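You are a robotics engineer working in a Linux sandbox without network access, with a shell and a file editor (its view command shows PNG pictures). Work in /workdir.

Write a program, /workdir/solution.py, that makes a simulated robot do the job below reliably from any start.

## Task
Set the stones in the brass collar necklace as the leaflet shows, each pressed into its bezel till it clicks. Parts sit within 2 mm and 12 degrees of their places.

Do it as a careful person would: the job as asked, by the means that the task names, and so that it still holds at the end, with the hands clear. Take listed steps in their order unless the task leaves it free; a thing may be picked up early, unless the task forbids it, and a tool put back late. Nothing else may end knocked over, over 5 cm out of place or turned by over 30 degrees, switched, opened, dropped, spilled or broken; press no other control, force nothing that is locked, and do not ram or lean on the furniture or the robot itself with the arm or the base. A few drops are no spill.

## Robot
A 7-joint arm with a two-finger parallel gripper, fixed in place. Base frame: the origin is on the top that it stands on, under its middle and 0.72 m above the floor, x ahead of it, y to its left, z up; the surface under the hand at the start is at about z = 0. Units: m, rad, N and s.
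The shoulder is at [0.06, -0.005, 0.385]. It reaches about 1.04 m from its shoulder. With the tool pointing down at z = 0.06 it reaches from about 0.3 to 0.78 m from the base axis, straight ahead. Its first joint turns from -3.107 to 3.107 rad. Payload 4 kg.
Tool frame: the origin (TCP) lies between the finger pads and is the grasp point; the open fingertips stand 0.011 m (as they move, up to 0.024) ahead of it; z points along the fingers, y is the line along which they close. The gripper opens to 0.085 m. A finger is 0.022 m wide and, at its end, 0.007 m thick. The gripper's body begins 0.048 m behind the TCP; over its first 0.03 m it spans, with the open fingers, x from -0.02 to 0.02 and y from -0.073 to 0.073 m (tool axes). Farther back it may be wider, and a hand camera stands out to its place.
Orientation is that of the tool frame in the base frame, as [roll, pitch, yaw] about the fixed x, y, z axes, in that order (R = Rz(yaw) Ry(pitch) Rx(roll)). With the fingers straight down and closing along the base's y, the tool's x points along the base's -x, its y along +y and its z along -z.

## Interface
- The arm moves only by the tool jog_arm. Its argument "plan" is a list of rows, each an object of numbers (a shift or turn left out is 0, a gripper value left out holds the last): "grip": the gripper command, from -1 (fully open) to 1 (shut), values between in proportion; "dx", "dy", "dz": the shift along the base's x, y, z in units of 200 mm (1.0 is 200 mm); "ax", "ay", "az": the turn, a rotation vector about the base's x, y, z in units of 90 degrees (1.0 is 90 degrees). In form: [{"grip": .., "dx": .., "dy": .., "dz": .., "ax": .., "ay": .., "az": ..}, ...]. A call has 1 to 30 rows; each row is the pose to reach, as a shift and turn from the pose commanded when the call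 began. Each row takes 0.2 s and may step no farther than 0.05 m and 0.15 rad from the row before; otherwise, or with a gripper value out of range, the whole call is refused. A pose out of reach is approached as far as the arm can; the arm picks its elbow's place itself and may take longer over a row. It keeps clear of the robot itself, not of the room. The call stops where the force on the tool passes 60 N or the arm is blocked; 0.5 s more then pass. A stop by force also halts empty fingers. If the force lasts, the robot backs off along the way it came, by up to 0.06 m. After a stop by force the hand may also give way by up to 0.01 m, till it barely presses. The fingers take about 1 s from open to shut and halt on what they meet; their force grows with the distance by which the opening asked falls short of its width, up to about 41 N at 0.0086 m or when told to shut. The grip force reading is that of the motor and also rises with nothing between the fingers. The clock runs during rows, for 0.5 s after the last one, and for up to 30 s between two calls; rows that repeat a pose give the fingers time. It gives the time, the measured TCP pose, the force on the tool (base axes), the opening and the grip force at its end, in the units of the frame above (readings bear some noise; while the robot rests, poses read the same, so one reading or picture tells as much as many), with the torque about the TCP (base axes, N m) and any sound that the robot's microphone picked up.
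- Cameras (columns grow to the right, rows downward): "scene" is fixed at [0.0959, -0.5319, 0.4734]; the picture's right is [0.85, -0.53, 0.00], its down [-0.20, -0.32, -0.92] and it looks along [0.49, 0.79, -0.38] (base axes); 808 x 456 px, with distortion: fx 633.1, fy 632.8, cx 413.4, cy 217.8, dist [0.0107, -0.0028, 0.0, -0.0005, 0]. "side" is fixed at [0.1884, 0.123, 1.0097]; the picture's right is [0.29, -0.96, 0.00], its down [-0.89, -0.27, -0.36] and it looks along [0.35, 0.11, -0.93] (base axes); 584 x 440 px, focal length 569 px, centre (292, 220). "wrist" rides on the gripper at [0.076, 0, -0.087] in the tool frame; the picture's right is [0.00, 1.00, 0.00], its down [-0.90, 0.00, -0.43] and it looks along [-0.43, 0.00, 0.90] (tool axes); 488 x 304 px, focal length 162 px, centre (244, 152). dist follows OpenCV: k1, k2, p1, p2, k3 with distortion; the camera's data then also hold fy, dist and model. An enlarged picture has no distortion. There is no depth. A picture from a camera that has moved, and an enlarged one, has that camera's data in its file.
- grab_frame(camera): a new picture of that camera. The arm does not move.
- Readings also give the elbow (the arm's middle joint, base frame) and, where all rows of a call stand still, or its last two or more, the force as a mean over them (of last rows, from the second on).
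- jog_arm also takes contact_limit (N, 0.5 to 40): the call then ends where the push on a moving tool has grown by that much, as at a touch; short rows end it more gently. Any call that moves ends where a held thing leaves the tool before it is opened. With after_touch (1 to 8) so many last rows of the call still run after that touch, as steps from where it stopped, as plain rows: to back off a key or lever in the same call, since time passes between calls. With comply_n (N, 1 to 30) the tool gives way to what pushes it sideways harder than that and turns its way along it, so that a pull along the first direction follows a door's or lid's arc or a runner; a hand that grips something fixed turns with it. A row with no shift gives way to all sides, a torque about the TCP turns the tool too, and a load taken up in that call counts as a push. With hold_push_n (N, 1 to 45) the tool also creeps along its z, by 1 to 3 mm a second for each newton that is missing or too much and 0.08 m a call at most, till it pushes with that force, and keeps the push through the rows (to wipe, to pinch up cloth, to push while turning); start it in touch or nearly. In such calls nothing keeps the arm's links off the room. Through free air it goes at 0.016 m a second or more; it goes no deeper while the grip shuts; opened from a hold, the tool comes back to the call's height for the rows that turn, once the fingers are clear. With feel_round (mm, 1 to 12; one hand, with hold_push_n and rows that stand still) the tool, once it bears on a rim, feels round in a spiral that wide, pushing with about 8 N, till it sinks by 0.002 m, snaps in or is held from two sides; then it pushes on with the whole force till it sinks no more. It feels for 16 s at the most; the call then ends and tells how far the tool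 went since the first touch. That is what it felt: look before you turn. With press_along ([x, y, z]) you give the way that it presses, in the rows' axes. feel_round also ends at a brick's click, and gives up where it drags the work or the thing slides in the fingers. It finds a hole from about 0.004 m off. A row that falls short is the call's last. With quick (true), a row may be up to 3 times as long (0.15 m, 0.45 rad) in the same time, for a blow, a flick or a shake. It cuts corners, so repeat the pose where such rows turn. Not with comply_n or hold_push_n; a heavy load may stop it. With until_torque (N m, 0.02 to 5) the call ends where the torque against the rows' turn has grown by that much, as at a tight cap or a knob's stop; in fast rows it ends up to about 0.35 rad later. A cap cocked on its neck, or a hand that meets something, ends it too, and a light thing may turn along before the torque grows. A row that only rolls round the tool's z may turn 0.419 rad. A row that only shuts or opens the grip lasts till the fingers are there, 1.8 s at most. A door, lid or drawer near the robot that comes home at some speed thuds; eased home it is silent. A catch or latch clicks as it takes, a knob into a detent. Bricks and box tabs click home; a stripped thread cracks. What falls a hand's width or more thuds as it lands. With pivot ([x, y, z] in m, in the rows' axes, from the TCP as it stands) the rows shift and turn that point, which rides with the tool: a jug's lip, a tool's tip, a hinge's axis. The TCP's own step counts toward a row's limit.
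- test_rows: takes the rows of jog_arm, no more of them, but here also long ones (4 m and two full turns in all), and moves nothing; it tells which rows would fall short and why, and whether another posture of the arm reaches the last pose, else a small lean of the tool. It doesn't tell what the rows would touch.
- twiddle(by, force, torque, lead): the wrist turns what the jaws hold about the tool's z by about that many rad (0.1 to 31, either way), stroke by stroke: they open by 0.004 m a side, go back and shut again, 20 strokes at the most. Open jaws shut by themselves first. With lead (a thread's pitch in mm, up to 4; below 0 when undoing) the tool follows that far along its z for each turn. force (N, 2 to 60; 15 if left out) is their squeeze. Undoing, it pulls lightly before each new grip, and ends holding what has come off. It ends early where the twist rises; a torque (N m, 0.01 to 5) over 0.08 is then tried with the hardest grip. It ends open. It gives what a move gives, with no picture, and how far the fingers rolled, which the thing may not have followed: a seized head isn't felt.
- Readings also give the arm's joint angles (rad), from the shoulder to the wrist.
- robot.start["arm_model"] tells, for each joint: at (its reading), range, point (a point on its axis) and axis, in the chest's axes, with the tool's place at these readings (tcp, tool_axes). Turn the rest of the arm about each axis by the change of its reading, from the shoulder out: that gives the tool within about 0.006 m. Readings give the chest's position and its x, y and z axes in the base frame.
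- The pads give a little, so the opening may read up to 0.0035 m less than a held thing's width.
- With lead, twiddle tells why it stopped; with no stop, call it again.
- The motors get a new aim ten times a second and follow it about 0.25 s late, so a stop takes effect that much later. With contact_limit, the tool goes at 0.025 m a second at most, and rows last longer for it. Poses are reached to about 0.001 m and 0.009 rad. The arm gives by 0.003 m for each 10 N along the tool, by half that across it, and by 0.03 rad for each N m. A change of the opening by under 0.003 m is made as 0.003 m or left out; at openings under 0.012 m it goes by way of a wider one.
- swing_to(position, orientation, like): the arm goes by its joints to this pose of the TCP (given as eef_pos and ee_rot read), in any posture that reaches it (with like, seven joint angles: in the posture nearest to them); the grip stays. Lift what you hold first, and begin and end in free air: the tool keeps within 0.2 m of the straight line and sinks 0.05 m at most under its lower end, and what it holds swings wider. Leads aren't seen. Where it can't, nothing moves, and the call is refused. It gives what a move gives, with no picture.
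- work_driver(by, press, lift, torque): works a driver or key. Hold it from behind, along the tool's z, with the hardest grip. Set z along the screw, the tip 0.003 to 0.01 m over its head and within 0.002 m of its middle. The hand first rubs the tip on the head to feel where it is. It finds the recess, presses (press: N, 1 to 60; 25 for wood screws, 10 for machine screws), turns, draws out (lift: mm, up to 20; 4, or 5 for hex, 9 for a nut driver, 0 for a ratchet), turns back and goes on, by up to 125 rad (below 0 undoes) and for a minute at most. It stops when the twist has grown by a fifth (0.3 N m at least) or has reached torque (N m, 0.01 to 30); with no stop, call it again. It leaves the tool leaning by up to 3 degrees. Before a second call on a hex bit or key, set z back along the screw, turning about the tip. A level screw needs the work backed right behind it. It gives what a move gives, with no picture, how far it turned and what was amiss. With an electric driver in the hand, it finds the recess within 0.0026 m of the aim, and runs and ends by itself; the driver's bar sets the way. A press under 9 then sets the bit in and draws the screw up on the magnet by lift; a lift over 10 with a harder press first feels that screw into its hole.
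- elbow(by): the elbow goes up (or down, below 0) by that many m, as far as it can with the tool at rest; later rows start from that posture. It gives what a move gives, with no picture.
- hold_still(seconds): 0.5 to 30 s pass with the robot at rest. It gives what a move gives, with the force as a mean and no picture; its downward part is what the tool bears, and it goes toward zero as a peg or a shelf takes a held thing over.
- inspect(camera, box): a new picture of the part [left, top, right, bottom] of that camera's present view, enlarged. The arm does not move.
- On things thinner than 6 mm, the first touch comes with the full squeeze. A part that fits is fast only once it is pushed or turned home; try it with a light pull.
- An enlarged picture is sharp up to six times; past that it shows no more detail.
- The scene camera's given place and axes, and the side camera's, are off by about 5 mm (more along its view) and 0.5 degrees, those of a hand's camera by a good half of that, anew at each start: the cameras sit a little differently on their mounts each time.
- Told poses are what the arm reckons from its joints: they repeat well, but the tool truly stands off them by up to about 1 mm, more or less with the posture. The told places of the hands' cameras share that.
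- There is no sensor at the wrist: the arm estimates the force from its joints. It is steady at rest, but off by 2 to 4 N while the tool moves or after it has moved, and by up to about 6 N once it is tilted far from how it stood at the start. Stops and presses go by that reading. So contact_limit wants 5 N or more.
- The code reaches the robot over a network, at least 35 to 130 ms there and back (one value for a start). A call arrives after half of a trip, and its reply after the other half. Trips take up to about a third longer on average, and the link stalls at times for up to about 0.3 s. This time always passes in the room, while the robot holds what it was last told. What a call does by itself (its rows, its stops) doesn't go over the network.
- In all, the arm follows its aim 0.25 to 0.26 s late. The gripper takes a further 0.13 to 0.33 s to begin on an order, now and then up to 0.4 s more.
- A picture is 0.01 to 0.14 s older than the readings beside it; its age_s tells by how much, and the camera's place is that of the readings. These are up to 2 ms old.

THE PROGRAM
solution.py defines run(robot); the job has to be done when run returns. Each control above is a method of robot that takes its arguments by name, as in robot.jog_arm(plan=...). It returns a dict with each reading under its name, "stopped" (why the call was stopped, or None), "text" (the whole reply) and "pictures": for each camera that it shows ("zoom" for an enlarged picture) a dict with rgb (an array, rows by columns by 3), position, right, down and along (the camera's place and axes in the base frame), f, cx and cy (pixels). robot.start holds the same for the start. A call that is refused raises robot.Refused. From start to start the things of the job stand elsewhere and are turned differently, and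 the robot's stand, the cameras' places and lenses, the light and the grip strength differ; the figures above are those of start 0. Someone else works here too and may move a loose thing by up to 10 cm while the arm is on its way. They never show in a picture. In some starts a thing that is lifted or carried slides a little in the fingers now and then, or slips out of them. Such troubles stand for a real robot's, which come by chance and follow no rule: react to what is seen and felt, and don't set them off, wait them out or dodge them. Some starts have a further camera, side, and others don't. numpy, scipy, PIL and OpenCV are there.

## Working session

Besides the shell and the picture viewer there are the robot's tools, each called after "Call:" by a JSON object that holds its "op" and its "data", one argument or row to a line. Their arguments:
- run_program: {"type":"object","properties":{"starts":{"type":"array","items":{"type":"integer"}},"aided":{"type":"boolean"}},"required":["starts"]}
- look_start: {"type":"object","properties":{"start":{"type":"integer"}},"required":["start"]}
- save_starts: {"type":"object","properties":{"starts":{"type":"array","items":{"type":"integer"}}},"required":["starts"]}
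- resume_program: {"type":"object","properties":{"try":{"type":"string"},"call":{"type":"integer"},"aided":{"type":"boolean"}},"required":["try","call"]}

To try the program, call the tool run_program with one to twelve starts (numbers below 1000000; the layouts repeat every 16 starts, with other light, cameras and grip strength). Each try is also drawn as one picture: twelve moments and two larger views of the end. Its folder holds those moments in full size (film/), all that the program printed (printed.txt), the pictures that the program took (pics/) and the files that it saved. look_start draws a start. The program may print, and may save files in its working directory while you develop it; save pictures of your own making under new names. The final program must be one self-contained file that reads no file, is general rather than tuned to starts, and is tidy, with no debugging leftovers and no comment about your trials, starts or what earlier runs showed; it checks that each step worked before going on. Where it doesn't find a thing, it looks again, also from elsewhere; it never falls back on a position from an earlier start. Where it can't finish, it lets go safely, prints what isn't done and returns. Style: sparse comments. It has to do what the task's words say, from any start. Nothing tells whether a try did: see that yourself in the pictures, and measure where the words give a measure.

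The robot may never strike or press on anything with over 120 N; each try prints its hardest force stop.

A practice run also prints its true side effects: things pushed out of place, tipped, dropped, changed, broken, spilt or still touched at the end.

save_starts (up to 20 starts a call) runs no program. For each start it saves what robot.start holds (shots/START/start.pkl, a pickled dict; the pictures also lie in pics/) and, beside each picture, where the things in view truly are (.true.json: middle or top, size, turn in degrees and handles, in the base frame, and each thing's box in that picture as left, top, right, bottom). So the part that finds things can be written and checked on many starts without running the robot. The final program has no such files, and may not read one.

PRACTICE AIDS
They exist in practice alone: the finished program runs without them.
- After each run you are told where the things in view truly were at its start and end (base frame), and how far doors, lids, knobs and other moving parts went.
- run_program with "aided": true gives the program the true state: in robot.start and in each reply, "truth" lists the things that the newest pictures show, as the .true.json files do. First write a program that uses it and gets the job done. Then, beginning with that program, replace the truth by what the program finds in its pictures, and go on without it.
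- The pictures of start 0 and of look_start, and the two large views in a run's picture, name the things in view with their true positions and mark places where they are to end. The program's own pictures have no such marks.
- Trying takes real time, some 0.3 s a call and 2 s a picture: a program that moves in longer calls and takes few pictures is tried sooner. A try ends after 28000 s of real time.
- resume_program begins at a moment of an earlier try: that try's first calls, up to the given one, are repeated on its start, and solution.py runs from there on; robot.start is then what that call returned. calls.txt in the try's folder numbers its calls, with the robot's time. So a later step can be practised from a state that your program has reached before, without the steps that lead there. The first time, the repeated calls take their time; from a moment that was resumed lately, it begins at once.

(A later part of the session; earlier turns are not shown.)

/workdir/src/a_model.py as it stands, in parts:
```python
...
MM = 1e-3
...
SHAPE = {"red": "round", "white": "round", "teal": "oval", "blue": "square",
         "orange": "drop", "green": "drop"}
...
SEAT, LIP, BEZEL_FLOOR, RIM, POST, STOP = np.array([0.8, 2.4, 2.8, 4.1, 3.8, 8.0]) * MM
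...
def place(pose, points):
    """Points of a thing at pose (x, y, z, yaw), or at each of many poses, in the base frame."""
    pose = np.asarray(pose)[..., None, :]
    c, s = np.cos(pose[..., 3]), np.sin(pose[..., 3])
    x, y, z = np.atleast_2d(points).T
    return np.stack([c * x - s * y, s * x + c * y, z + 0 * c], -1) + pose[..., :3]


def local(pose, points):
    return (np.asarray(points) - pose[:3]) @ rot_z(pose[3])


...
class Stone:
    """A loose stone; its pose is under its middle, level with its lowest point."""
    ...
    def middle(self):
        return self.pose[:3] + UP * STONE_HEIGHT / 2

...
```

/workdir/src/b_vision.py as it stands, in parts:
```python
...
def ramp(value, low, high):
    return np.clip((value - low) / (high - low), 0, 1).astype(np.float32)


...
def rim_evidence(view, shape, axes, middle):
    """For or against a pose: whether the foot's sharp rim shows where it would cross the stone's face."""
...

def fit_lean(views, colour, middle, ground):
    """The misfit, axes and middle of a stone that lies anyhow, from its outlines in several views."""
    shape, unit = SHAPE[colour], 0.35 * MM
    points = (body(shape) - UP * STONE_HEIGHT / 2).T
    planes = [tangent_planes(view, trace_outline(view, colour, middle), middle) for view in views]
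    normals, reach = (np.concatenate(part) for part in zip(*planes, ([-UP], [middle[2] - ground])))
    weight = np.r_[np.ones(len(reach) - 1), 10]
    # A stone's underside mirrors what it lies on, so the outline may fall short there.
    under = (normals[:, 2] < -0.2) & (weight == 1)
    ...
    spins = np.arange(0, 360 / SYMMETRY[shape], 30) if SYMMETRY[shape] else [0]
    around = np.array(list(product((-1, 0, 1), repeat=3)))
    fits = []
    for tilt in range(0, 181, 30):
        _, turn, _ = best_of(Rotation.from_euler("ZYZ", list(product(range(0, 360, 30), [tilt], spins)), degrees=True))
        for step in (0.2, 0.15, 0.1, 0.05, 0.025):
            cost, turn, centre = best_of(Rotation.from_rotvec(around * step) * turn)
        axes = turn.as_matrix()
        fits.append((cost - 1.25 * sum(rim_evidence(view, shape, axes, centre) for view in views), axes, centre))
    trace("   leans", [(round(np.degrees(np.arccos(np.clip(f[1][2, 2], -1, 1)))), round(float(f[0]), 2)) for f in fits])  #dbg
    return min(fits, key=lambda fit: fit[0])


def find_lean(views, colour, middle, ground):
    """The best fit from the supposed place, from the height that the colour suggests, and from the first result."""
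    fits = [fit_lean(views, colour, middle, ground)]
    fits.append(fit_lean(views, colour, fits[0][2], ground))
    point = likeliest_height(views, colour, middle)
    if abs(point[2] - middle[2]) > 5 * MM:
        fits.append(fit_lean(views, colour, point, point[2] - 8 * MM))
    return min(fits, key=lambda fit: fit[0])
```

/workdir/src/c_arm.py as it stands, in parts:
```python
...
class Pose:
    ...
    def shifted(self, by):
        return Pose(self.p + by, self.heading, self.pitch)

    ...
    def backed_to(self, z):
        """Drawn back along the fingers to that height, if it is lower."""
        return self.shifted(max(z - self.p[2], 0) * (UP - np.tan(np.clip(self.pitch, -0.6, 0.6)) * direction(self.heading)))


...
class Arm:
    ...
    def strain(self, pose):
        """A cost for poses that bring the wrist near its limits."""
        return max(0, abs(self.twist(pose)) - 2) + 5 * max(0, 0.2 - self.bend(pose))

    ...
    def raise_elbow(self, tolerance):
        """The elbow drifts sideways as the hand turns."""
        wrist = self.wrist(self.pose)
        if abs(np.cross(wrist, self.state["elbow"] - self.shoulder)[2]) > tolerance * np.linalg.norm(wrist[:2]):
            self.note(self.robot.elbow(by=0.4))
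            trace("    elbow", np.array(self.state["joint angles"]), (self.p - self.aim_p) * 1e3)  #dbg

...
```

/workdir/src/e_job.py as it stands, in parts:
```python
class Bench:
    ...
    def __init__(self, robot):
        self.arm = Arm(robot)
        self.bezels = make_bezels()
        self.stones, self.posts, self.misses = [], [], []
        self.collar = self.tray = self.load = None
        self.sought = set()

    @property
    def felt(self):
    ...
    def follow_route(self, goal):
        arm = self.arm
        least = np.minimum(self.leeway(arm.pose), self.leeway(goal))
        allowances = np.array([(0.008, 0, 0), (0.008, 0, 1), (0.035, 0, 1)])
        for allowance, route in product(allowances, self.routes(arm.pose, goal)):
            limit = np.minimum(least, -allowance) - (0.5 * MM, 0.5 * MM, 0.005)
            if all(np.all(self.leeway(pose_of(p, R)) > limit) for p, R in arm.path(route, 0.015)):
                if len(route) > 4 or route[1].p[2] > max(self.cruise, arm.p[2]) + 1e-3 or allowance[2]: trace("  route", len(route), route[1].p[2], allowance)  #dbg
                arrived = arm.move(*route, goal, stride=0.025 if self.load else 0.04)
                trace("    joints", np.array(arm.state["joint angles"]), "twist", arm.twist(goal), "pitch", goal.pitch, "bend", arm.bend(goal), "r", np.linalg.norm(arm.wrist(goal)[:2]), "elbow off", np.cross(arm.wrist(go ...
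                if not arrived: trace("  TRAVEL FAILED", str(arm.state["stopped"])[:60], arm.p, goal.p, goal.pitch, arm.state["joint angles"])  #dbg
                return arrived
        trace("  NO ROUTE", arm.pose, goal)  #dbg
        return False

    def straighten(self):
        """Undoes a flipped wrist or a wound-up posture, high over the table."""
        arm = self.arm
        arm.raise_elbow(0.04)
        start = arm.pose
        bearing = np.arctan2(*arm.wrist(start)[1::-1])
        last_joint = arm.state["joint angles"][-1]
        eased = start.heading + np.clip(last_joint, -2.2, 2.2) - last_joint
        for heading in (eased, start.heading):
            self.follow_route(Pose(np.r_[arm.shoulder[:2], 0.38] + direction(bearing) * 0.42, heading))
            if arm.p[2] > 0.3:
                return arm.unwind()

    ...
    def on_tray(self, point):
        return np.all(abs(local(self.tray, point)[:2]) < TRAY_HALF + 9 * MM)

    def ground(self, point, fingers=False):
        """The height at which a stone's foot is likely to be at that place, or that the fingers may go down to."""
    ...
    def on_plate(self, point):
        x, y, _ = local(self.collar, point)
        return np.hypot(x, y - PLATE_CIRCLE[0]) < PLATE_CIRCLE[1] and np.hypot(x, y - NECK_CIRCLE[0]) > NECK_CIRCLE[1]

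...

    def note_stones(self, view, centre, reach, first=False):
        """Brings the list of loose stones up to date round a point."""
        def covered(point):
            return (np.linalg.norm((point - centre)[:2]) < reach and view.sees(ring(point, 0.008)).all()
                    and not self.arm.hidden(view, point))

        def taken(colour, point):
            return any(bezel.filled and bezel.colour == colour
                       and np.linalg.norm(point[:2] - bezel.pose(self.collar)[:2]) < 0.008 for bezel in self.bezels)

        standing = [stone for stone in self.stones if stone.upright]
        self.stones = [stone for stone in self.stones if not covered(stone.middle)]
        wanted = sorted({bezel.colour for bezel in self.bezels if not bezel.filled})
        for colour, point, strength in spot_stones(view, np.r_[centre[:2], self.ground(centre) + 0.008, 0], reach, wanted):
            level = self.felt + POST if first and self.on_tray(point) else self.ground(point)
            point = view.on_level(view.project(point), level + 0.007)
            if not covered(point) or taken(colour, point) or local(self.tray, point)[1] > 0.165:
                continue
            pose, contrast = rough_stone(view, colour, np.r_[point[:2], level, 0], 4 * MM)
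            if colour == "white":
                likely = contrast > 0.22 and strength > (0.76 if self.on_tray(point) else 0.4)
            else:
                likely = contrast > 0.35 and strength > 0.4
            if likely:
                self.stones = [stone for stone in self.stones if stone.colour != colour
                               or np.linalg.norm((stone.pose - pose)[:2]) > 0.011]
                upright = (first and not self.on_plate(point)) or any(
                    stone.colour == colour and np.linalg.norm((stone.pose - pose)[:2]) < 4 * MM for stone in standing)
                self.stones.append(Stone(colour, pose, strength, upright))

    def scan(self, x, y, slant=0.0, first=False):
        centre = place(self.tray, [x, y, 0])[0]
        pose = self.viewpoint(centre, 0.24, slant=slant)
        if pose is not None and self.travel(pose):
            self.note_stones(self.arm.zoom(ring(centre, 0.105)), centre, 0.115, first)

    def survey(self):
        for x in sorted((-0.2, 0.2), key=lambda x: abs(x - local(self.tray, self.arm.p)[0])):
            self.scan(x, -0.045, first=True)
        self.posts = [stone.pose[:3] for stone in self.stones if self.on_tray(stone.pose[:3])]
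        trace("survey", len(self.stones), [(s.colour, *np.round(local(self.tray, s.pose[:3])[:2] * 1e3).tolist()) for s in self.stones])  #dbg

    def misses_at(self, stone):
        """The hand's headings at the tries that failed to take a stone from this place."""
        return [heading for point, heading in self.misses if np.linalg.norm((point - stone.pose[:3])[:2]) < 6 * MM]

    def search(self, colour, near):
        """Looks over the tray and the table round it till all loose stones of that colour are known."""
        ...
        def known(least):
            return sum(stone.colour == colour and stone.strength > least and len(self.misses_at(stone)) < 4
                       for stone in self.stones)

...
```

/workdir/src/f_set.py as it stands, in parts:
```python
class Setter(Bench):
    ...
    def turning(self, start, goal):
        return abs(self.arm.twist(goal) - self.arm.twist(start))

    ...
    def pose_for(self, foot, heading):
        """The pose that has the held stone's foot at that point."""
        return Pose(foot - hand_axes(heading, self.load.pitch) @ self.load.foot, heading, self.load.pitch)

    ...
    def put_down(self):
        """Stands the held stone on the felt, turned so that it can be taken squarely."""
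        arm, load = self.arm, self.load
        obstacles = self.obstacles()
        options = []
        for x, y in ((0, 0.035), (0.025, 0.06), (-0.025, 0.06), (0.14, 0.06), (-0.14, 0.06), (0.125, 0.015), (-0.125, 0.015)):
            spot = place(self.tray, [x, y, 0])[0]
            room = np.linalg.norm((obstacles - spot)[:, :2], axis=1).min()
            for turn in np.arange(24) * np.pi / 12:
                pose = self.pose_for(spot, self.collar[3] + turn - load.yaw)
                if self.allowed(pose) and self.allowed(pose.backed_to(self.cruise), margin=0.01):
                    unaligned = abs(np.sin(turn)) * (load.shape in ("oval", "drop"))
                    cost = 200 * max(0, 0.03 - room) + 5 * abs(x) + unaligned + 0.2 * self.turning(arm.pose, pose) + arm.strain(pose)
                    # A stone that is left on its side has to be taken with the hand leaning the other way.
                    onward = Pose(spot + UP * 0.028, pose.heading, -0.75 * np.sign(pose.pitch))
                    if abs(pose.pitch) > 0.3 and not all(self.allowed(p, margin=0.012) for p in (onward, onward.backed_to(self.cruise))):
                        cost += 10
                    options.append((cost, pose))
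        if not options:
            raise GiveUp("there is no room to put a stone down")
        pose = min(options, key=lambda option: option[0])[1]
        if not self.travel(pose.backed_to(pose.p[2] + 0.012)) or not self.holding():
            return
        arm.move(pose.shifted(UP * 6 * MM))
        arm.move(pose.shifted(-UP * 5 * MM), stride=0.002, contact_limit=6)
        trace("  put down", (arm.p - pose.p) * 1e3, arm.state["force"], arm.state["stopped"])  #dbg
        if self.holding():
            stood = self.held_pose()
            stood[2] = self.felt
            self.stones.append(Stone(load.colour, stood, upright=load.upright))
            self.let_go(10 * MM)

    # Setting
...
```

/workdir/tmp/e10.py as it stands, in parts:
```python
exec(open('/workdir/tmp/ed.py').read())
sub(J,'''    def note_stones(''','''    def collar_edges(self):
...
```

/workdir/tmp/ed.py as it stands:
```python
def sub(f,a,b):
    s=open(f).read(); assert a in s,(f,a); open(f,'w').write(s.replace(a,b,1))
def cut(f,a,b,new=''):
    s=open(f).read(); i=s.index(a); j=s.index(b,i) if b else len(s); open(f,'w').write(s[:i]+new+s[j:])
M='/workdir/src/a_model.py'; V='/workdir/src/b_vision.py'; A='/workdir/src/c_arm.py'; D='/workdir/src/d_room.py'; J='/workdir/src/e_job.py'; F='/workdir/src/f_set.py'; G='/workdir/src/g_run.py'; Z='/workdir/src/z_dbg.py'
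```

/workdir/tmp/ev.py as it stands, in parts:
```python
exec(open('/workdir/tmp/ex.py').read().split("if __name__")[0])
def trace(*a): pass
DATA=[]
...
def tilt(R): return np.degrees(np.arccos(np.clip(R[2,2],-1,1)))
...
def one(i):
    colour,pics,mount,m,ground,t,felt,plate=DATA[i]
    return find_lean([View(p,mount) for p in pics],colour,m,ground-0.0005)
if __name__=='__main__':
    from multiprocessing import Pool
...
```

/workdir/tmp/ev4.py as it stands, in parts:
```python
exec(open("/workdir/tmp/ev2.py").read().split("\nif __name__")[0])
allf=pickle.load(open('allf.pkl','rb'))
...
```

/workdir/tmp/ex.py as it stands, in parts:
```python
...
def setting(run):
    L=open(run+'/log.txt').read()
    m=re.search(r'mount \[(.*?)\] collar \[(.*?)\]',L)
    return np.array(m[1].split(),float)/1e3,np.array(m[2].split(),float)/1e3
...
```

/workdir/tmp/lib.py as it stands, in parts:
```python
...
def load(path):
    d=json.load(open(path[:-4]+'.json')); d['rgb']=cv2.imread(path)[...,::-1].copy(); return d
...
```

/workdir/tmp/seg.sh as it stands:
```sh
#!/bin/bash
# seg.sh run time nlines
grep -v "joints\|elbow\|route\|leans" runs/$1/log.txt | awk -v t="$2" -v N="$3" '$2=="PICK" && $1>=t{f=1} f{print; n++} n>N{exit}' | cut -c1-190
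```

View /workdir/tmp/g.png

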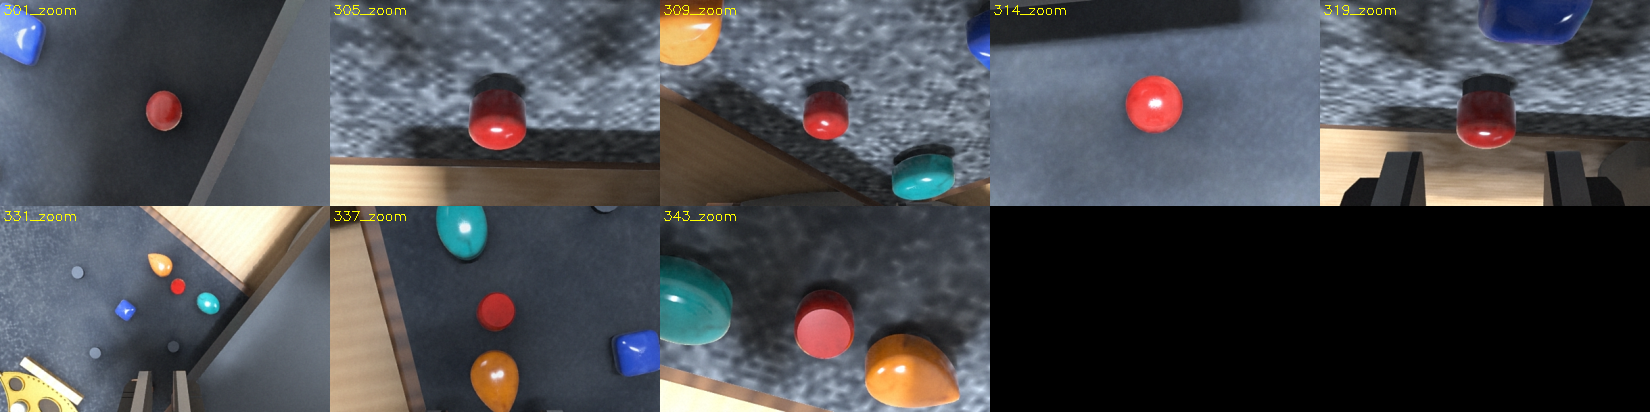

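```bash
cd /workdir; cat > tmp/ev2.py <<'EOF'
exec(open('/workdir/tmp/ev.py').read().split("if __name__")[0])
def case(run,colour,xy,pics,tilt):
    run='/workdir/runs/'+run
    mount,collar=setting(run)
    m=place(collar,[xy[0]/1e3,xy[1]/1e3,0.006])[0]
    DATA.append((colour,[load(f'{run}/pics/{p}_zoom.png') for p in pics],mount,m,collar[2],{'tilt':tilt},collar[2],False))
case('030_start40','red',(199.95,-102.17),[301,305,309,314],0)
case('030_start35','red',(200,-103),[315,319,324,328],0)
case('030_start38','orange',(-0.36,38.7),[598,601,604,607],0)
case('030_start38','orange',(5.69,39.93),[624,627,630,633],0)
if __name__=='__main__':
    from multiprocessing import Pool
    fits=Pool(2).map(one,range(len(DATA)))
    bad=[i for i,f in enumerate(fits) if abs(tilt(f[1])-DATA[i][5]['tilt'])>20]
    print(len(DATA),len(bad),[(i,DATA[i][0],DATA[i][5]['tilt'],round(tilt(fits[i][1])),round(float(fits[i][0]),2),'p'*int(DATA[i][7])) for i in bad])
EOF
cat > tmp/ev3.py <<'EOF'
# stores every candidate fit with its parts, for offline weighting
exec(open('/workdir/tmp/ev2.py').read().split("if __name__")[0])
ALL=[]
def trace(*a): pass
s=open('/workdir/src/b_vision.py').read()
s=s[s.index('def fit_lean'):s.index('def find_lean')]
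s=s.replace("        fits.append((cost - 1.25","        ALL.append((cost, sum(rim_evidence(view, shape, axes, centre) for view in views), tilt_(axes), centre[2]+(axes@points)[2].min(), ground))\n        fits.append((cost - 1.25")
tilt_=tilt
exec(s)
def two(i):
    ALL.clear(); one(i); return list(ALL)
if __name__=='__main__':
    from multiprocessing import Pool
    R=Pool(2).map(two,range(len(DATA)))
    pickle.dump([(r,d[0],d[5]['tilt'],d[4],d[6],d[7]) for r,d in zip(R,DATA)],open('/workdir/tmp/cands.pkl','wb'))
EOF
cd tmp; time python3 ev3.py; cat > cand.py <<'EOF'
import pickle,numpy as np
C=pickle.load(open('/workdir/tmp/cands.pkl','rb'))
for i,(r,col,t,g,felt,plate) in enumerate(C):
    r=np.array(r); c=r[:,0]-1.25*r[:,1]
    up=r[:,2]<20; dn=r[:,2]>145
    if (t<20 or t>145) and up.any() and dn.any():
        u=np.where(up,c,9).argmin(); d=np.where(dn,c,9).argmin()
        if abs(c[u]-c[d])<0.45: print(i,col,t,'p'*int(plate),'g %.1f'%((g-felt)*1e3),'up %.2f (rim %.2f z %.1f) down %.2f (rim %.2f z %.1f)'%(c[u],r[u,1],(r[u,3]-g)*1e3,c[d],r[d,1],(r[d,3]-g)*1e3), 'BAD' if (c[u]<c[d])!=(t<20) else '')
print(sum(c[2]<20 for c in C),sum(c[2]>145 for c in C))
EOF
python3 cand.py
```

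```text
Traceback (most recent call last):
  File "/workdir/tmp/ev3.py", line 2, in <module>
    exec(open('/workdir/tmp/ev2.py').read().split("if __name__")[0])
    ~~~~^^^^^^^^^^^^^^^^^^^^^^^^^^^^^^^^^^^^^^^^^^^^^^^^^^^^^^^^^^^^
  File "<string>", line 1
    exec(open('/workdir/tmp/ev.py').read().split("
                                                 ^
SyntaxError: unterminated string literal (detected at line 1)

real	0m0.055s
user	0m0.046s
sys	0m0.004s
Traceback (most recent call last):
  File "/workdir/tmp/cand.py", line 2, in <module>
    C=pickle.load(open('/workdir/tmp/cands.pkl','rb'))
                  ~~~~^^^^^^^^^^^^^^^^^^^^^^^^^^^^^^^
FileNotFoundError: [Errno 2] No such file or directory: '/workdir/tmp/cands.pkl'
```

```bash
cd /workdir/tmp; sed -i '2s/.*/exec(open("\/workdir\/tmp\/ev2.py").read().rsplit("\\nif __name__",1)[0])/' ev3.py; time python3 ev3.py; python3 cand.py
```

```text
Traceback (most recent call last):
  File "/workdir/tmp/ev3.py", line 2, in <module>
    exec(open("/workdir/tmp/ev2.py").read().rsplit("\nif __name__",1)[0])
    ~~~~^^^^^^^^^^^^^^^^^^^^^^^^^^^^^^^^^^^^^^^^^^^^^^^^^^^^^^^^^^^^^^^^^
  File "<string>", line 1, in <module>
  File "<string>", line 1
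    exec(open('/workdir/tmp/ex.py').read().split("
                                                 ^
SyntaxError: unterminated string literal (detected at line 1)

real	0m0.071s
user	0m0.053s
sys	0m0.005s
Traceback (most recent call last):
  File "/workdir/tmp/cand.py", line 2, in <module>
    C=pickle.load(open('/workdir/tmp/cands.pkl','rb'))
                  ~~~~^^^^^^^^^^^^^^^^^^^^^^^^^^^^^^^
FileNotFoundError: [Errno 2] No such file or directory: '/workdir/tmp/cands.pkl'
```

```bash
cd /workdir/tmp; sed -i '1s/.*/exec(open("\/workdir\/tmp\/ev.py").read().rsplit("\\nif __name__",1)[0])/' ev2.py; time python3 ev3.py; python3 cand.py
```

```text
2 white 164  g 0.0 up 0.25 (rim 0.00 z -0.4) down -0.00 (rim 0.15 z -0.5) 
7 red 0  g 0.0 up 0.22 (rim 0.00 z -0.5) down 0.63 (rim -0.10 z -1.9) 
11 red 0  g 0.0 up 0.21 (rim 0.00 z -0.5) down 0.50 (rim -0.02 z -2.0) 
12 teal 0  g 0.0 up 0.14 (rim 0.00 z -0.5) down 0.37 (rim 0.04 z -2.9) 
14 blue 0  g 0.0 up 0.22 (rim 0.00 z -0.5) down 0.62 (rim -0.09 z -2.9) 
16 teal 0  g 0.0 up 0.21 (rim 0.00 z -0.5) down 0.60 (rim -0.09 z -2.8) 
18 blue 180  g 0.0 up 0.33 (rim 0.00 z -0.4) down 0.31 (rim -0.08 z -0.5) 
20 blue 0  g 0.0 up 0.21 (rim 0.00 z -0.5) down 0.58 (rim -0.07 z -2.6) 
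21 blue 180  g 0.0 up 0.33 (rim 0.00 z -0.4) down 0.21 (rim 0.02 z -0.5) 
25 teal 180  g 0.0 up 0.43 (rim 0.00 z -0.3) down 0.04 (rim 0.18 z -0.5) 
26 teal 180  g 0.0 up 0.39 (rim 0.00 z -0.4) down -0.01 (rim 0.21 z -0.5) 
28 teal 0  g 0.0 up 0.23 (rim 0.00 z -0.5) down 0.56 (rim -0.01 z -2.7) 
30 orange 0  g 3.8 up 0.19 (rim 0.00 z -0.5) down 0.43 (rim -0.00 z -2.3) 
31 orange 0  g 0.0 up 0.22 (rim 0.00 z -0.5) down 0.57 (rim -0.08 z -2.5) 
32 green 5  g 0.0 up 0.26 (rim 0.00 z -0.5) down 0.57 (rim -0.02 z -2.1) 
33 orange 0  g 3.8 up 0.21 (rim 0.00 z -0.5) down 0.48 (rim -0.00 z -2.2) 
34 orange 180  g 0.0 up 0.42 (rim 0.00 z -0.4) down 0.04 (rim 0.16 z -0.5) 
35 orange 170  g -24.2 up 1.47 (rim 0.00 z -0.5) down 1.17 (rim 0.24 z -0.5) 
36 orange 170  g 0.0 up 0.24 (rim 0.00 z -0.5) down 0.16 (rim 0.09 z -0.6) 
37 orange 170  g 0.0 up 0.23 (rim 0.00 z -0.5) down -0.03 (rim 0.23 z -0.6) 
41 orange 180  g 0.0 up 0.35 (rim 0.00 z -0.4) down -0.04 (rim 0.21 z -0.5) 
43 orange 0  g 0.0 up 0.21 (rim 0.00 z -0.5) down 0.51 (rim -0.03 z -2.6) 
44 red 164 p g 2.4 up 0.35 (rim 0.00 z -0.5) down 0.45 (rim 0.04 z -0.8) BAD
47 red 0  g 0.0 up 0.42 (rim 0.00 z 2.9) down 0.32 (rim -0.04 z -0.2) BAD
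48 red 164  g 0.0 up 0.26 (rim 0.00 z -0.5) down -0.09 (rim 0.30 z -0.6) 
50 red 164  g 0.0 up 0.25 (rim 0.00 z -0.4) down -0.11 (rim 0.26 z -0.5) 
51 red 164 p g 2.4 up 0.39 (rim 0.00 z -0.4) down 0.45 (rim 0.07 z -0.8) BAD
52 red 164  g 0.0 up 0.27 (rim 0.00 z -0.4) down -0.14 (rim 0.30 z -0.6) 
54 red 0  g 0.0 up 0.30 (rim 0.00 z -0.5) down 0.72 (rim -0.12 z -2.2) 
55 white 164  g 0.0 up 0.28 (rim 0.00 z -0.4) down 0.01 (rim 0.13 z -0.6) 
56 white 164  g 0.0 up 0.29 (rim 0.00 z -0.4) down 0.03 (rim 0.11 z -0.5) 
58 red 0  g 0.0 up 0.27 (rim 0.00 z -0.5) down 0.63 (rim -0.06 z -1.8) 
63 red 180  g 0.0 up 0.37 (rim 0.00 z -0.3) down 0.06 (rim 0.15 z -0.5) 
65 red 0  g 0.0 up 0.30 (rim 0.00 z -0.5) down 0.70 (rim -0.09 z -2.2) 
67 red 164  g 0.0 up 0.33 (rim 0.00 z -0.4) down -0.06 (rim 0.28 z -0.5) 
69 red 0  g 0.0 up 0.30 (rim 0.00 z -0.5) down 0.74 (rim -0.13 z -2.6) 
70 teal 0  g 3.8 up 0.23 (rim 0.00 z -0.5) down 0.35 (rim 0.11 z -2.5) 
71 teal 0  g 3.8 up 0.24 (rim 0.00 z -0.5) down 0.37 (rim 0.09 z -2.2) 
72 teal 0  g 3.8 up 0.10 (rim 0.00 z -0.5) down 0.44 (rim 0.00 z -0.9) 
73 blue 0  g 0.0 up 0.24 (rim 0.00 z -0.5) down 0.56 (rim -0.04 z -2.5) 
74 teal 0  g 0.0 up 0.20 (rim 0.00 z -0.5) down 0.42 (rim 0.06 z -2.8) 
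79 teal 0 p g 2.4 up 0.57 (rim 0.00 z -0.3) down 0.78 (rim -0.24 z -0.6) 
82 teal 0  g 0.0 up 0.28 (rim 0.00 z -0.5) down 0.67 (rim -0.08 z -3.2) 
83 orange 0  g 0.0 up 0.54 (rim 0.00 z -0.3) down 0.68 (rim -0.27 z -0.4) 
85 orange 0  g 3.8 up 0.24 (rim 0.00 z -0.5) down 0.69 (rim -0.12 z -2.6) 
86 orange 0 p g 2.4 up 0.59 (rim 0.00 z -0.4) down 0.57 (rim -0.03 z -0.6) BAD
87 orange 0 p g 2.4 up 0.52 (rim 0.00 z -0.3) down 0.34 (rim 0.05 z -0.6) BAD
88 green 0  g 3.8 up 0.25 (rim 0.00 z -0.5) down 0.67 (rim -0.13 z -2.7) 
90 green 0  g 0.0 up 0.22 (rim 0.00 z -0.5) down 0.57 (rim -0.05 z -2.7) 
93 orange 0  g 0.0 up 0.26 (rim 0.00 z -0.5) down 0.48 (rim 0.05 z -2.6) 
94 red 0  g 0.0 up 0.16 (rim 0.00 z -0.5) down 0.47 (rim -0.03 z -2.3) 
96 red 0 p g 2.4 up 0.50 (rim 0.00 z -0.7) down 0.89 (rim 0.09 z -2.6) 
109 red 0  g 0.0 up 0.20 (rim 0.00 z -0.5) down 0.63 (rim -0.10 z -2.6) 
113 teal 0  g 0.0 up 0.19 (rim 0.00 z -0.5) down 0.48 (rim 0.01 z -3.1) 
117 teal 19 p g 2.4 up 0.52 (rim 0.00 z -0.5) down 0.88 (rim -0.14 z -0.7) 
119 orange 0  g 3.8 up 0.18 (rim 0.00 z -0.5) down 0.54 (rim -0.06 z -2.9) 
120 orange 0  g 0.0 up 0.14 (rim 0.00 z -0.5) down 0.34 (rim 0.06 z -3.0) 
121 green 0  g 3.8 up 0.17 (rim 0.00 z -0.5) down 0.40 (rim 0.01 z -2.5) 
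122 green 170  g 0.0 up 0.21 (rim 0.00 z -0.5) down 0.09 (rim 0.10 z -0.7) 
126 green 0  g 0.0 up 0.17 (rim 0.00 z -0.5) down 0.39 (rim 0.07 z -3.0) 
130 orange 0  g 0.0 up 0.16 (rim 0.00 z -0.5) down 0.48 (rim -0.04 z -2.9) 
138 red 0  g 0.0 up 0.18 (rim 0.00 z -0.5) down 0.40 (rim 0.06 z -2.5) 
142 red 0  g 3.8 up 0.18 (rim 0.00 z -0.5) down 0.48 (rim -0.01 z -2.5) 
146 red 0  g 0.0 up 0.17 (rim 0.00 z -0.5) down 0.43 (rim 0.01 z -2.6) 
148 white 164  g 0.0 up 0.17 (rim 0.00 z -0.4) down -0.10 (rim 0.20 z -0.6) 
154 red 0  g 0.0 up 0.15 (rim 0.00 z -0.5) down 0.43 (rim 0.02 z -2.7) 
156 red 0  g 0.0 up 0.16 (rim 0.00 z -0.5) down 0.44 (rim 0.01 z -2.7) 
157 teal 0  g 0.0 up 0.12 (rim 0.00 z -0.5) down 0.17 (rim 0.17 z -3.0) 
159 teal 0  g 0.0 up 0.16 (rim 0.00 z -0.5) down 0.38 (rim 0.06 z -3.0) 
160 blue 0  g 3.8 up 0.19 (rim 0.00 z -0.5) down 0.33 (rim 0.09 z -1.8) 
161 blue 180 p g 2.4 up 0.26 (rim 0.00 z -0.4) down 0.30 (rim 0.06 z -0.9) BAD
162 blue 180 p g 2.4 up 0.29 (rim 0.00 z -0.4) down 0.15 (rim 0.17 z -0.9) 
163 teal 0  g 3.8 up 0.13 (rim 0.00 z -0.5) down 0.29 (rim 0.09 z -2.8) 
166 blue 0  g 0.0 up 0.19 (rim 0.00 z -0.5) down 0.51 (rim -0.04 z -2.9) 
169 teal 0  g 3.8 up 0.18 (rim 0.00 z -0.6) down 0.43 (rim 0.05 z -3.5) 
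170 teal 0  g 0.0 up 0.16 (rim 0.00 z -0.5) down 0.37 (rim 0.07 z -3.1) 
171 blue 15 p g 2.4 up 0.49 (rim 0.00 z -0.5) down 0.77 (rim 0.07 z -0.8) 
172 blue 15 p g 2.4 up 0.48 (rim 0.00 z -0.5) down 0.92 (rim -0.11 z -1.0) 
173 blue 0  g 0.0 up 0.21 (rim 0.00 z -0.5) down 0.49 (rim -0.01 z -2.8) 
174 orange 0  g 3.8 up 0.15 (rim 0.00 z -0.5) down 0.41 (rim -0.01 z -2.7) 
175 orange 17  g 0.0 up 0.24 (rim 0.00 z -0.5) down 0.47 (rim -0.12 z -0.6) 
176 orange 0  g 0.0 up 0.18 (rim 0.00 z -0.5) down 0.25 (rim 0.17 z -3.1) 
178 green 0  g 0.0 up 0.13 (rim 0.00 z -0.5) down 0.41 (rim -0.01 z -2.9) 
179 orange 0  g 3.8 up 0.18 (rim 0.00 z -0.5) down 0.55 (rim -0.06 z -3.0) 
180 orange 18 p g 2.4 up 0.56 (rim 0.00 z -2.9) down 0.60 (rim 0.01 z -3.6) 
181 orange 0  g 0.0 up 0.14 (rim 0.00 z -0.5) down 0.35 (rim 0.06 z -3.2) 
182 red 180  g 0.0 up 0.27 (rim 0.00 z -0.4) down -0.17 (rim 0.32 z -0.6) 
186 red 0  g 0.0 up 0.31 (rim 0.00 z -0.5) down 0.62 (rim 0.02 z -2.8) 
191 red 0  g 0.0 up 0.21 (rim 0.00 z -0.5) down 0.56 (rim -0.05 z -2.5) 
197 teal 0  g 0.0 up 0.40 (rim 0.00 z 4.1) down 0.52 (rim -0.15 z 4.0) 
198 teal 0  g 0.0 up 0.20 (rim 0.00 z -0.5) down 0.58 (rim -0.06 z -3.2) 
199 blue 180  g 0.0 up 0.29 (rim 0.00 z -0.4) down 0.49 (rim -0.22 z -0.6) BAD
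200 blue 180  g 0.0 up 0.26 (rim 0.00 z -0.4) down 0.12 (rim 0.06 z -0.6) 
206 blue 0  g 0.0 up 0.22 (rim 0.00 z -0.6) down 0.61 (rim -0.07 z -3.1) 
208 teal 0  g 0.0 up 0.24 (rim 0.00 z -0.5) down 0.65 (rim -0.09 z -3.2) 
209 orange 0  g 3.8 up 0.19 (rim 0.00 z -0.5) down 0.63 (rim -0.12 z -3.2) 
210 orange 19 p g 2.4 up 0.66 (rim 0.00 z -2.7) down 0.59 (rim 0.13 z -3.7) BAD
212 orange 0  g 0.0 up 0.22 (rim 0.00 z -0.5) down 0.57 (rim -0.05 z -3.0) 
214 orange 10 p g 2.4 up 0.34 (rim 0.00 z -0.6) down 0.53 (rim 0.04 z -2.3) 
215 orange 0  g 0.0 up 0.27 (rim 0.00 z -0.5) down 0.71 (rim -0.10 z -3.2) 
219 red 0  g 0.0 up 0.22 (rim 0.00 z -0.5) down 0.66 (rim -0.12 z -2.3) 
220 white 164  g 0.0 up 0.19 (rim 0.00 z -0.4) down 0.04 (rim 0.06 z -0.5) 
224 red 0  g 0.0 up 0.24 (rim 0.00 z -0.5) down 0.64 (rim -0.07 z -2.1) 
228 red 164  g 0.0 up 0.23 (rim 0.00 z -0.5) down -0.20 (rim 0.35 z -0.6) 
230 red 0  g 0.0 up 0.26 (rim 0.00 z -0.6) down 0.64 (rim -0.08 z -2.5) 
231 white 164  g 0.0 up 0.21 (rim 0.00 z -0.5) down -0.11 (rim 0.21 z -0.6) 
232 white 164  g 0.0 up 0.16 (rim 0.00 z -0.4) down -0.03 (rim 0.10 z -0.5) 
237 teal 0  g 0.0 up 0.20 (rim 0.00 z -0.5) down 0.43 (rim 0.03 z -2.7) 
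238 teal 0  g 0.0 up 0.39 (rim 0.00 z 5.1) down 0.61 (rim -0.15 z 4.8) 
241 blue 169  g 0.0 up 0.26 (rim 0.00 z -0.5) down 0.53 (rim -0.17 z -0.7) BAD
242 blue 180  g 0.0 up 0.36 (rim 0.00 z -0.3) down 0.35 (rim -0.08 z -0.5) 
243 blue 180  g 0.0 up 0.34 (rim 0.00 z -0.4) down 0.21 (rim 0.05 z -0.6) 
245 teal 0  g 0.0 up 0.23 (rim 0.00 z -0.5) down 0.56 (rim -0.05 z -2.9) 
246 blue 0  g 0.0 up 0.22 (rim 0.00 z -0.5) down 0.51 (rim -0.03 z -2.5) 
247 blue 0  g 0.0 up 0.25 (rim 0.00 z -0.5) down 0.64 (rim -0.07 z -2.7) 
248 teal 0  g 0.0 up 0.21 (rim 0.00 z -0.5) down 0.57 (rim -0.05 z -2.9) 
250 orange 0  g 0.0 up 0.17 (rim 0.00 z -0.5) down 0.31 (rim 0.11 z -2.7) 
251 green 170  g 0.0 up 0.26 (rim 0.00 z -0.5) down 0.13 (rim 0.13 z -0.6) 
253 green 0  g 0.0 up 0.19 (rim 0.00 z -0.5) down 0.52 (rim -0.04 z -2.4) 
254 orange 11 p g 2.4 up 0.41 (rim 0.00 z -0.6) down 0.82 (rim -0.16 z -1.7) 
255 orange 0  g 0.0 up 0.23 (rim 0.00 z -0.5) down 0.45 (rim 0.05 z -2.6) 
257 red 0  g 0.0 up 0.23 (rim 0.00 z -0.6) down 0.63 (rim -0.10 z -2.1) 
261 red 0  g 0.0 up 0.28 (rim 0.00 z -0.6) down 0.55 (rim -0.01 z -2.6) 
266 red 0  g 0.0 up 0.25 (rim 0.00 z -0.5) down 0.51 (rim 0.00 z -2.5) 
271 red 0  g 0.0 up 0.23 (rim 0.00 z -0.5) down 0.45 (rim 0.03 z -2.4) 
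272 teal 0 p g 2.4 up 0.36 (rim 0.00 z -0.4) down 0.75 (rim -0.24 z -0.7) 
273 teal 0  g 0.0 up 0.27 (rim 0.00 z -0.5) down 0.59 (rim -0.02 z -2.9) 
274 blue 180  g 0.0 up 0.32 (rim 0.00 z 7.1) down 0.17 (rim 0.06 z 6.9) 
276 blue 0  g 0.0 up 0.24 (rim 0.00 z -0.5) down 0.64 (rim -0.09 z -3.0) 
277 blue 0  g 0.0 up 0.23 (rim 0.00 z -0.5) down 0.54 (rim -0.01 z -2.8) 
278 teal 166 p g 2.4 up 0.45 (rim 0.00 z -0.5) down 0.50 (rim 0.09 z -0.8) BAD
279 teal 180  g 0.0 up 0.38 (rim 0.00 z -0.4) down 0.08 (rim 0.17 z -0.6) 
281 teal 0  g 0.0 up 0.22 (rim 0.00 z -0.5) down 0.51 (rim 0.03 z -3.0) 
282 blue 0  g 0.0 up 0.29 (rim 0.00 z -0.5) down 0.66 (rim -0.04 z -3.1) 
284 teal 0  g 0.0 up 0.21 (rim 0.00 z -0.5) down 0.57 (rim -0.05 z -2.8) 
286 orange 162 p g 2.4 up 1.20 (rim 0.00 z -0.6) down 0.97 (rim 0.23 z -0.7) 
287 orange 162 p g 2.4 up 0.83 (rim 0.00 z -0.6) down 0.76 (rim 0.11 z -0.8) 
289 orange 0  g 0.0 up 0.25 (rim 0.00 z -0.5) down 0.57 (rim -0.02 z -3.0) 
290 green 0  g 0.0 up 0.19 (rim 0.00 z -0.5) down 0.51 (rim -0.05 z -2.7) 
291 orange 167  g 0.0 up 0.40 (rim 0.00 z -0.5) down -0.05 (rim 0.31 z -0.6) 
293 orange 180  g 0.0 up 0.47 (rim 0.00 z -0.4) down 0.26 (rim 0.03 z -0.5) 
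295 orange 0  g 0.0 up 0.24 (rim 0.00 z -0.5) down 0.54 (rim -0.00 z -2.8) 
300 red 0  g 0.0 up 0.19 (rim 0.00 z -0.5) down 0.46 (rim 0.01 z -2.3) 
305 red 0  g 0.0 up 0.18 (rim 0.00 z -0.5) down 0.49 (rim -0.02 z -2.2) 
311 red 0  g 0.0 up 0.16 (rim 0.00 z -0.5) down 0.48 (rim -0.02 z -2.1) 
312 red 0  g 0.0 up 0.21 (rim 0.00 z -0.5) down 0.65 (rim -0.13 z -2.0) 
313 teal 0  g 0.0 up 0.14 (rim 0.00 z -0.5) down 0.33 (rim 0.05 z -2.7) 
314 teal 0  g 0.0 up 0.14 (rim 0.00 z -0.5) down 0.14 (rim 0.20 z -2.6) 
315 blue 18 p g 2.4 up 0.52 (rim 0.00 z -0.5) down 0.82 (rim -0.08 z -0.7) 
316 blue 0  g 0.0 up 0.19 (rim 0.00 z -0.5) down 0.45 (rim 0.01 z -2.7) 
317 teal 13  g 0.0 up 0.15 (rim 0.00 z -0.5) down 0.20 (rim 0.03 z -0.6) 
318 teal 0  g 0.0 up 0.19 (rim 0.00 z -0.5) down 0.35 (rim 0.11 z -2.8) 
321 teal 0  g 0.0 up 0.17 (rim 0.00 z -0.5) down 0.32 (rim 0.11 z -2.8) 
322 blue 180 p g 2.4 up 0.32 (rim 0.00 z -0.5) down 0.42 (rim 0.00 z -0.8) BAD
323 blue 180  g 0.0 up 0.31 (rim 0.00 z -0.4) down 0.24 (rim -0.06 z -0.5) 
325 blue 0  g 0.0 up 0.20 (rim 0.00 z -0.5) down 0.55 (rim -0.05 z -2.7) 
326 teal 0  g 0.0 up 0.16 (rim 0.00 z -0.5) down 0.32 (rim 0.10 z -2.9) 
327 orange 0  g 0.0 up 0.18 (rim 0.00 z -0.5) down 0.38 (rim 0.08 z -2.7) 
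328 green 13 p g 2.4 up 0.33 (rim 0.00 z -0.4) down 0.30 (rim 0.01 z -0.4) BAD
329 green 170  g 0.0 up 0.21 (rim 0.00 z -0.5) down -0.10 (rim 0.25 z -0.6) 
331 green 0  g 0.0 up 0.17 (rim 0.00 z -0.5) down 0.46 (rim -0.01 z -2.9) 
332 orange 0  g 0.0 up 0.17 (rim 0.00 z -0.5) down 0.39 (rim 0.04 z -2.8) 
333 orange 170  g 0.0 up 0.18 (rim 0.00 z -0.5) down -0.16 (rim 0.29 z -0.7) 
335 orange 0  g 0.0 up 0.11 (rim 0.00 z -0.5) down 0.05 (rim 0.27 z -2.7) BAD
336 orange 0  g 0.0 up 0.20 (rim 0.00 z -0.5) down 0.42 (rim 0.04 z -2.9) 
337 red 0  g 0.0 up 0.51 (rim 0.00 z 2.2) down 0.42 (rim -0.08 z -0.3) BAD
338 red 0  g 0.0 up 0.46 (rim 0.00 z 2.8) down 0.28 (rim 0.03 z -0.3) BAD
339 orange 0  g 0.0 up 0.23 (rim 0.00 z -0.5) down 0.44 (rim 0.05 z -2.9) 
340 orange 0  g 0.0 up 0.32 (rim 0.00 z -0.5) down 0.54 (rim 0.03 z -2.7) 
178 57
real	4m31.848s
user	8m41.479s
sys	0m2.024s
```

```bash
cd /workdir/tmp; cat > cand.py <<'EOF'
import pickle,numpy as np
C=pickle.load(open('/workdir/tmp/cands.pkl','rb'))
for w,lo,hi,pr in ((0,1,2,0),(0.25,0.6,1.4,0),(0.25,1.0,1.8,0),(0.15,0.8,1.6,0),(0.25,0.8,1.6,0.05),(0.25,0.8,1.6,-0.05),(0.25,0.8,1.6,-0.1)):
    bad=[]
    for i,(r,col,t,g,felt,plate) in enumerate(C):
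        r=np.array(r); c=r[:,0]-1.25*r[:,1]+w*np.clip(((g-0.0005-r[:,3])*1e3-lo)/(hi-lo),0,1)-pr*(r[:,2]<20)
        b=c.argmin()
        if abs(r[b,2]-t)>20: bad.append((i,t,round(r[b,2]),'p'*int(plate)))
    print(w,lo,hi,pr,len(bad),len(C),bad)
EOF
python3 cand.py
```

```text
0 1 2 0 17 341 [(44, 164, 8, 'p'), (47, 0, 176, ''), (51, 164, 8, 'p'), (86, 0, 179, 'p'), (87, 0, 178, 'p'), (161, 180, 5, 'p'), (189, 90, 5, 'p'), (199, 180, 9, ''), (210, 19, 164, 'p'), (216, 131, 13, 'p'), (241, 169, 14, ''), (278, 166, 11, 'p'), (322, 180, 6, 'p'), (328, 13, 170, 'p'), (335, 0, 179, ''), (337, 0, 174, ''), (338, 0, 175, '')]
0.25 0.6 1.4 0 19 341 [(38, 141, 12, 'p'), (40, 144, 16, 'p'), (44, 164, 8, 'p'), (47, 0, 176, ''), (51, 164, 8, 'p'), (86, 0, 179, 'p'), (87, 0, 178, 'p'), (124, 138, 22, 'p'), (161, 180, 5, 'p'), (189, 90, 5, 'p'), (199, 180, 9, ''), (210, 19, 164, 'p'), (216, 131, 13, 'p'), (241, 169, 14, ''), (278, 166, 11, 'p'), (322, 180, 6, 'p'), (328, 13, 170, 'p'), (337, 0, 174, ''), (338, 0, 175, '')]
0.25 1.0 1.8 0 17 341 [(44, 164, 8, 'p'), (47, 0, 176, ''), (51, 164, 8, 'p'), (86, 0, 179, 'p'), (87, 0, 178, 'p'), (124, 138, 22, 'p'), (161, 180, 5, 'p'), (189, 90, 5, 'p'), (199, 180, 9, ''), (210, 19, 164, 'p'), (216, 131, 13, 'p'), (241, 169, 14, ''), (278, 166, 11, 'p'), (322, 180, 6, 'p'), (328, 13, 170, 'p'), (337, 0, 174, ''), (338, 0, 175, '')]
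0.15 0.8 1.6 0 17 341 [(44, 164, 8, 'p'), (47, 0, 176, ''), (51, 164, 8, 'p'), (86, 0, 179, 'p'), (87, 0, 178, 'p'), (124, 138, 22, 'p'), (161, 180, 5, 'p'), (189, 90, 5, 'p'), (199, 180, 9, ''), (210, 19, 164, 'p'), (216, 131, 13, 'p'), (241, 169, 14, ''), (278, 166, 11, 'p'), (322, 180, 6, 'p'), (328, 13, 170, 'p'), (337, 0, 174, ''), (338, 0, 175, '')]
0.25 0.8 1.6 0.05 20 341 [(18, 180, 10, ''), (38, 141, 12, 'p'), (40, 144, 16, 'p'), (44, 164, 8, 'p'), (47, 0, 176, ''), (51, 164, 8, 'p'), (87, 0, 178, 'p'), (124, 138, 22, 'p'), (134, 88, 7, 'p'), (161, 180, 5, 'p'), (189, 90, 5, 'p'), (199, 180, 9, ''), (210, 19, 164, 'p'), (216, 131, 13, 'p'), (241, 169, 14, ''), (242, 180, 9, ''), (278, 166, 11, 'p'), (322, 180, 6, 'p'), (337, 0, 174, ''), (338, 0, 175, '')]
0.25 0.8 1.6 -0.05 16 341 [(44, 164, 8, 'p'), (47, 0, 176, ''), (51, 164, 8, 'p'), (86, 0, 179, 'p'), (87, 0, 178, 'p'), (124, 138, 22, 'p'), (180, 18, 164, 'p'), (199, 180, 9, ''), (210, 19, 164, 'p'), (216, 131, 13, 'p'), (241, 169, 14, ''), (317, 13, 171, ''), (322, 180, 6, 'p'), (328, 13, 170, 'p'), (337, 0, 174, ''), (338, 0, 175, '')]
0.25 0.8 1.6 -0.1 14 341 [(44, 164, 8, 'p'), (47, 0, 176, ''), (86, 0, 179, 'p'), (87, 0, 178, 'p'), (124, 138, 22, 'p'), (180, 18, 164, 'p'), (199, 180, 9, ''), (210, 19, 164, 'p'), (216, 131, 105, 'p'), (241, 169, 14, ''), (317, 13, 171, ''), (328, 13, 170, 'p'), (337, 0, 174, ''), (338, 0, 175, '')]
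```

```bash
cd /workdir; cp -r src src_v3; cat > tmp/e1.py <<'EOF'
exec(open('/workdir/tmp/ed.py').read())
sub(V,'''        fits.append((cost - 1.25 * sum(rim_evidence(view, shape, axes, centre) for view in views), axes, centre))
''','''        sunk = ramp(ground - centre[2] - (axes[2] @ points).min(), 1 * MM, 1.8 * MM)
        rim = sum(rim_evidence(view, shape, axes, centre) for view in views)
        fits.append((cost + 0.25 * sunk - 1.25 * rim, axes, centre))
''')
sub(J,'''        self.sought = set()
''','''        self.sought = set()
        self.surveyed = False
''')
sub(J,"def note_stones(self, view, centre, reach, first=False):","def note_stones(self, view, centre, reach):")
sub(J,"level = self.felt + POST if first and self.on_tray(point) else self.ground(point)",
"""fresh = not self.surveyed and self.on_tray(point) and not self.on_plate(point)
            level = self.felt + POST if fresh else self.ground(point)""")
sub(J,'''                upright = (first and not self.on_plate(point)) or any(
                    stone.colour == colour and np.linalg.norm((stone.pose - pose)[:2]) < 4 * MM for stone in standing)
''','''                upright = fresh or any(stone.colour == colour and np.linalg.norm((stone.pose - pose)[:2]) < 5 * MM
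                                       for stone in standing)
''')
sub(J,"def scan(self, x, y, slant=0.0, first=False):","def scan(self, x, y, slant=0.0):")
sub(J,"centre, 0.115, first)","centre, 0.115)")
cut(J,"    def survey(self):","        trace(\"survey\"",'''    def survey(self):
        """Finds all stones before any is touched, while they still stand on their posts."""
        for x in sorted((-0.2, 0.2), key=lambda x: abs(x - local(self.tray, self.arm.p)[0])):
            self.scan(x, -0.045)
        for colour in SHAPE:
            self.search(colour, self.arm.p)
        self.posts = [stone.pose[:3] for stone in self.stones if stone.upright and stone.strength > 0.55]
        self.surveyed = True
''')
sub(J,'''    def misses_at(self, stone):
        """The hand's headings at the tries that failed to take a stone from this place."""
        return [heading for point, heading in self.misses if np.linalg.norm((point - stone.pose[:3])[:2]) < 6 * MM]
''','''    def misses_at(self, spot):
        """The hand's headings at the tries that failed to take a stone from this place."""
        return [heading for point, heading in self.misses if np.linalg.norm(point[:2] - spot[:2]) < 6 * MM]
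''')
for f in (J,F):
    s=open(f).read().replace("self.misses_at(stone)","self.misses_at(stone.pose)"); open(f,'w').write(s)
sub(J,'''        arm.raise_elbow(0.04)
        if self.follow_route(goal):
            return True
        self.straighten()
''','''        self.back_out()
        if self.follow_route(goal):
            return True
        self.straighten()
''')
sub(J,'''        arm = self.arm
        arm.raise_elbow(0.04)
        start = arm.pose
''','''        arm = self.arm
        self.back_out()
        start = arm.pose
''')
sub(J,'''    def straighten(self):''','''    def back_out(self):
        """Frees an arm that is cramped against the robot's body, by a step toward the tray's middle."""
        arm = self.arm
        way = (self.tray[:3] - arm.p) * [1, 1, 0]
        self.follow_route(arm.pose.backed_to(self.cruise).shifted(way * 0.08 / max(np.linalg.norm(way), 0.08)))
        arm.raise_elbow(0.04)

    def straighten(self):''')
sub(F,'''                    cost = 200 * max(0, 0.03 - room) + 5 * abs(x) + unaligned + 0.2 * self.turning(arm.pose, pose) + arm.strain(pose)
''','''                    cost = awkward + unaligned + 0.2 * self.turning(arm.pose, pose) + arm.strain(pose)
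''')
sub(F,'''            for turn in np.arange(24) * np.pi / 12:
                pose = self.pose_for(spot,''','''            awkward = 200 * max(0, 0.03 - room) + 5 * abs(x) + 0.2 * len(self.misses_at(spot))
            for turn in np.arange(24) * np.pi / 12:
                pose = self.pose_for(spot,''')
sub(F,'''            self.stones.append(Stone(load.colour, stood, upright=load.upright))
''','''            self.stones.append(Stone(load.colour, stood, upright=load.upright))
            self.misses = [miss for miss in self.misses if np.linalg.norm(miss[0][:2] - stood[:2]) > 0.015]
''')
EOF
python3 tmp/e1.py; grep -n "first" src/e_job.py src/f_set.py src/x7.py; ./build.sh; python3 -c "import solution"; tmp/seg.sh 030_start35 807 14
```

```text
src/e_job.py:36:            first, last = (pose.at_height(max(pose.p[2], height)) for pose in (start, goal))
src/e_job.py:37:            yield [start, first, last, goal]
src/e_job.py:38:            for level in (height, max(first.p[2], last.p[2])):
src/e_job.py:39:                turns = [Pose(np.r_[hub[:2], level], pose.heading, np.clip(pose.pitch, -0.3, 0.3)) for pose in (first, last)]
src/e_job.py:40:                yield [start, first, *turns, last, goal]
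807 PICK orange [ 35. -88.] attempt 0
  gone from the top view
  search orange [ 0.26 -0.04]
814 PICK orange [ 35. -88.] attempt 1
  top [254.74 -42.6    3.8 ] 0.3 edges 1.0 False
      > out of reach, approached as far as the arm can: row 1
  examined 4 cost 0.1728 tilt 0.0 level 3.8 edges 1.0 at [254.73 -42.6    3.8 ]
  slant [-0.01 -0.49  0.02] z 3.8217 miss 0.4942 yaw 0.275 edges 0.9821 con 0.6258
  grasp twist -25 pitch -0.45 -0.45 opening 0.028 direct False foot [10.49  0.   25.28]
  closed 18.2 of 17.9688 foot [10.02 -0.   24.83] F 19.4
  put down [ 0.67 -0.35 -0.51] [-1.2, -1.1, 0.2] stopped in row 6: the force on the tool changed by as much as was asked; the commanded pose now lies on the row's line, as far along as the t
855 PICK orange [ 35. -88.] attempt 2
  top [ 0.14 38.91  0.  ] 0.0 edges 1.0 True
  slant [ 0.    0.1  -0.37] z -0.3713 miss 0.0882 yaw -0.1222 edges 1.0 con 0.8604
  grasp twist -60 pitch 0.0 0.0 opening 0.028 direct True foot [ 0.   0.  28.2]
```

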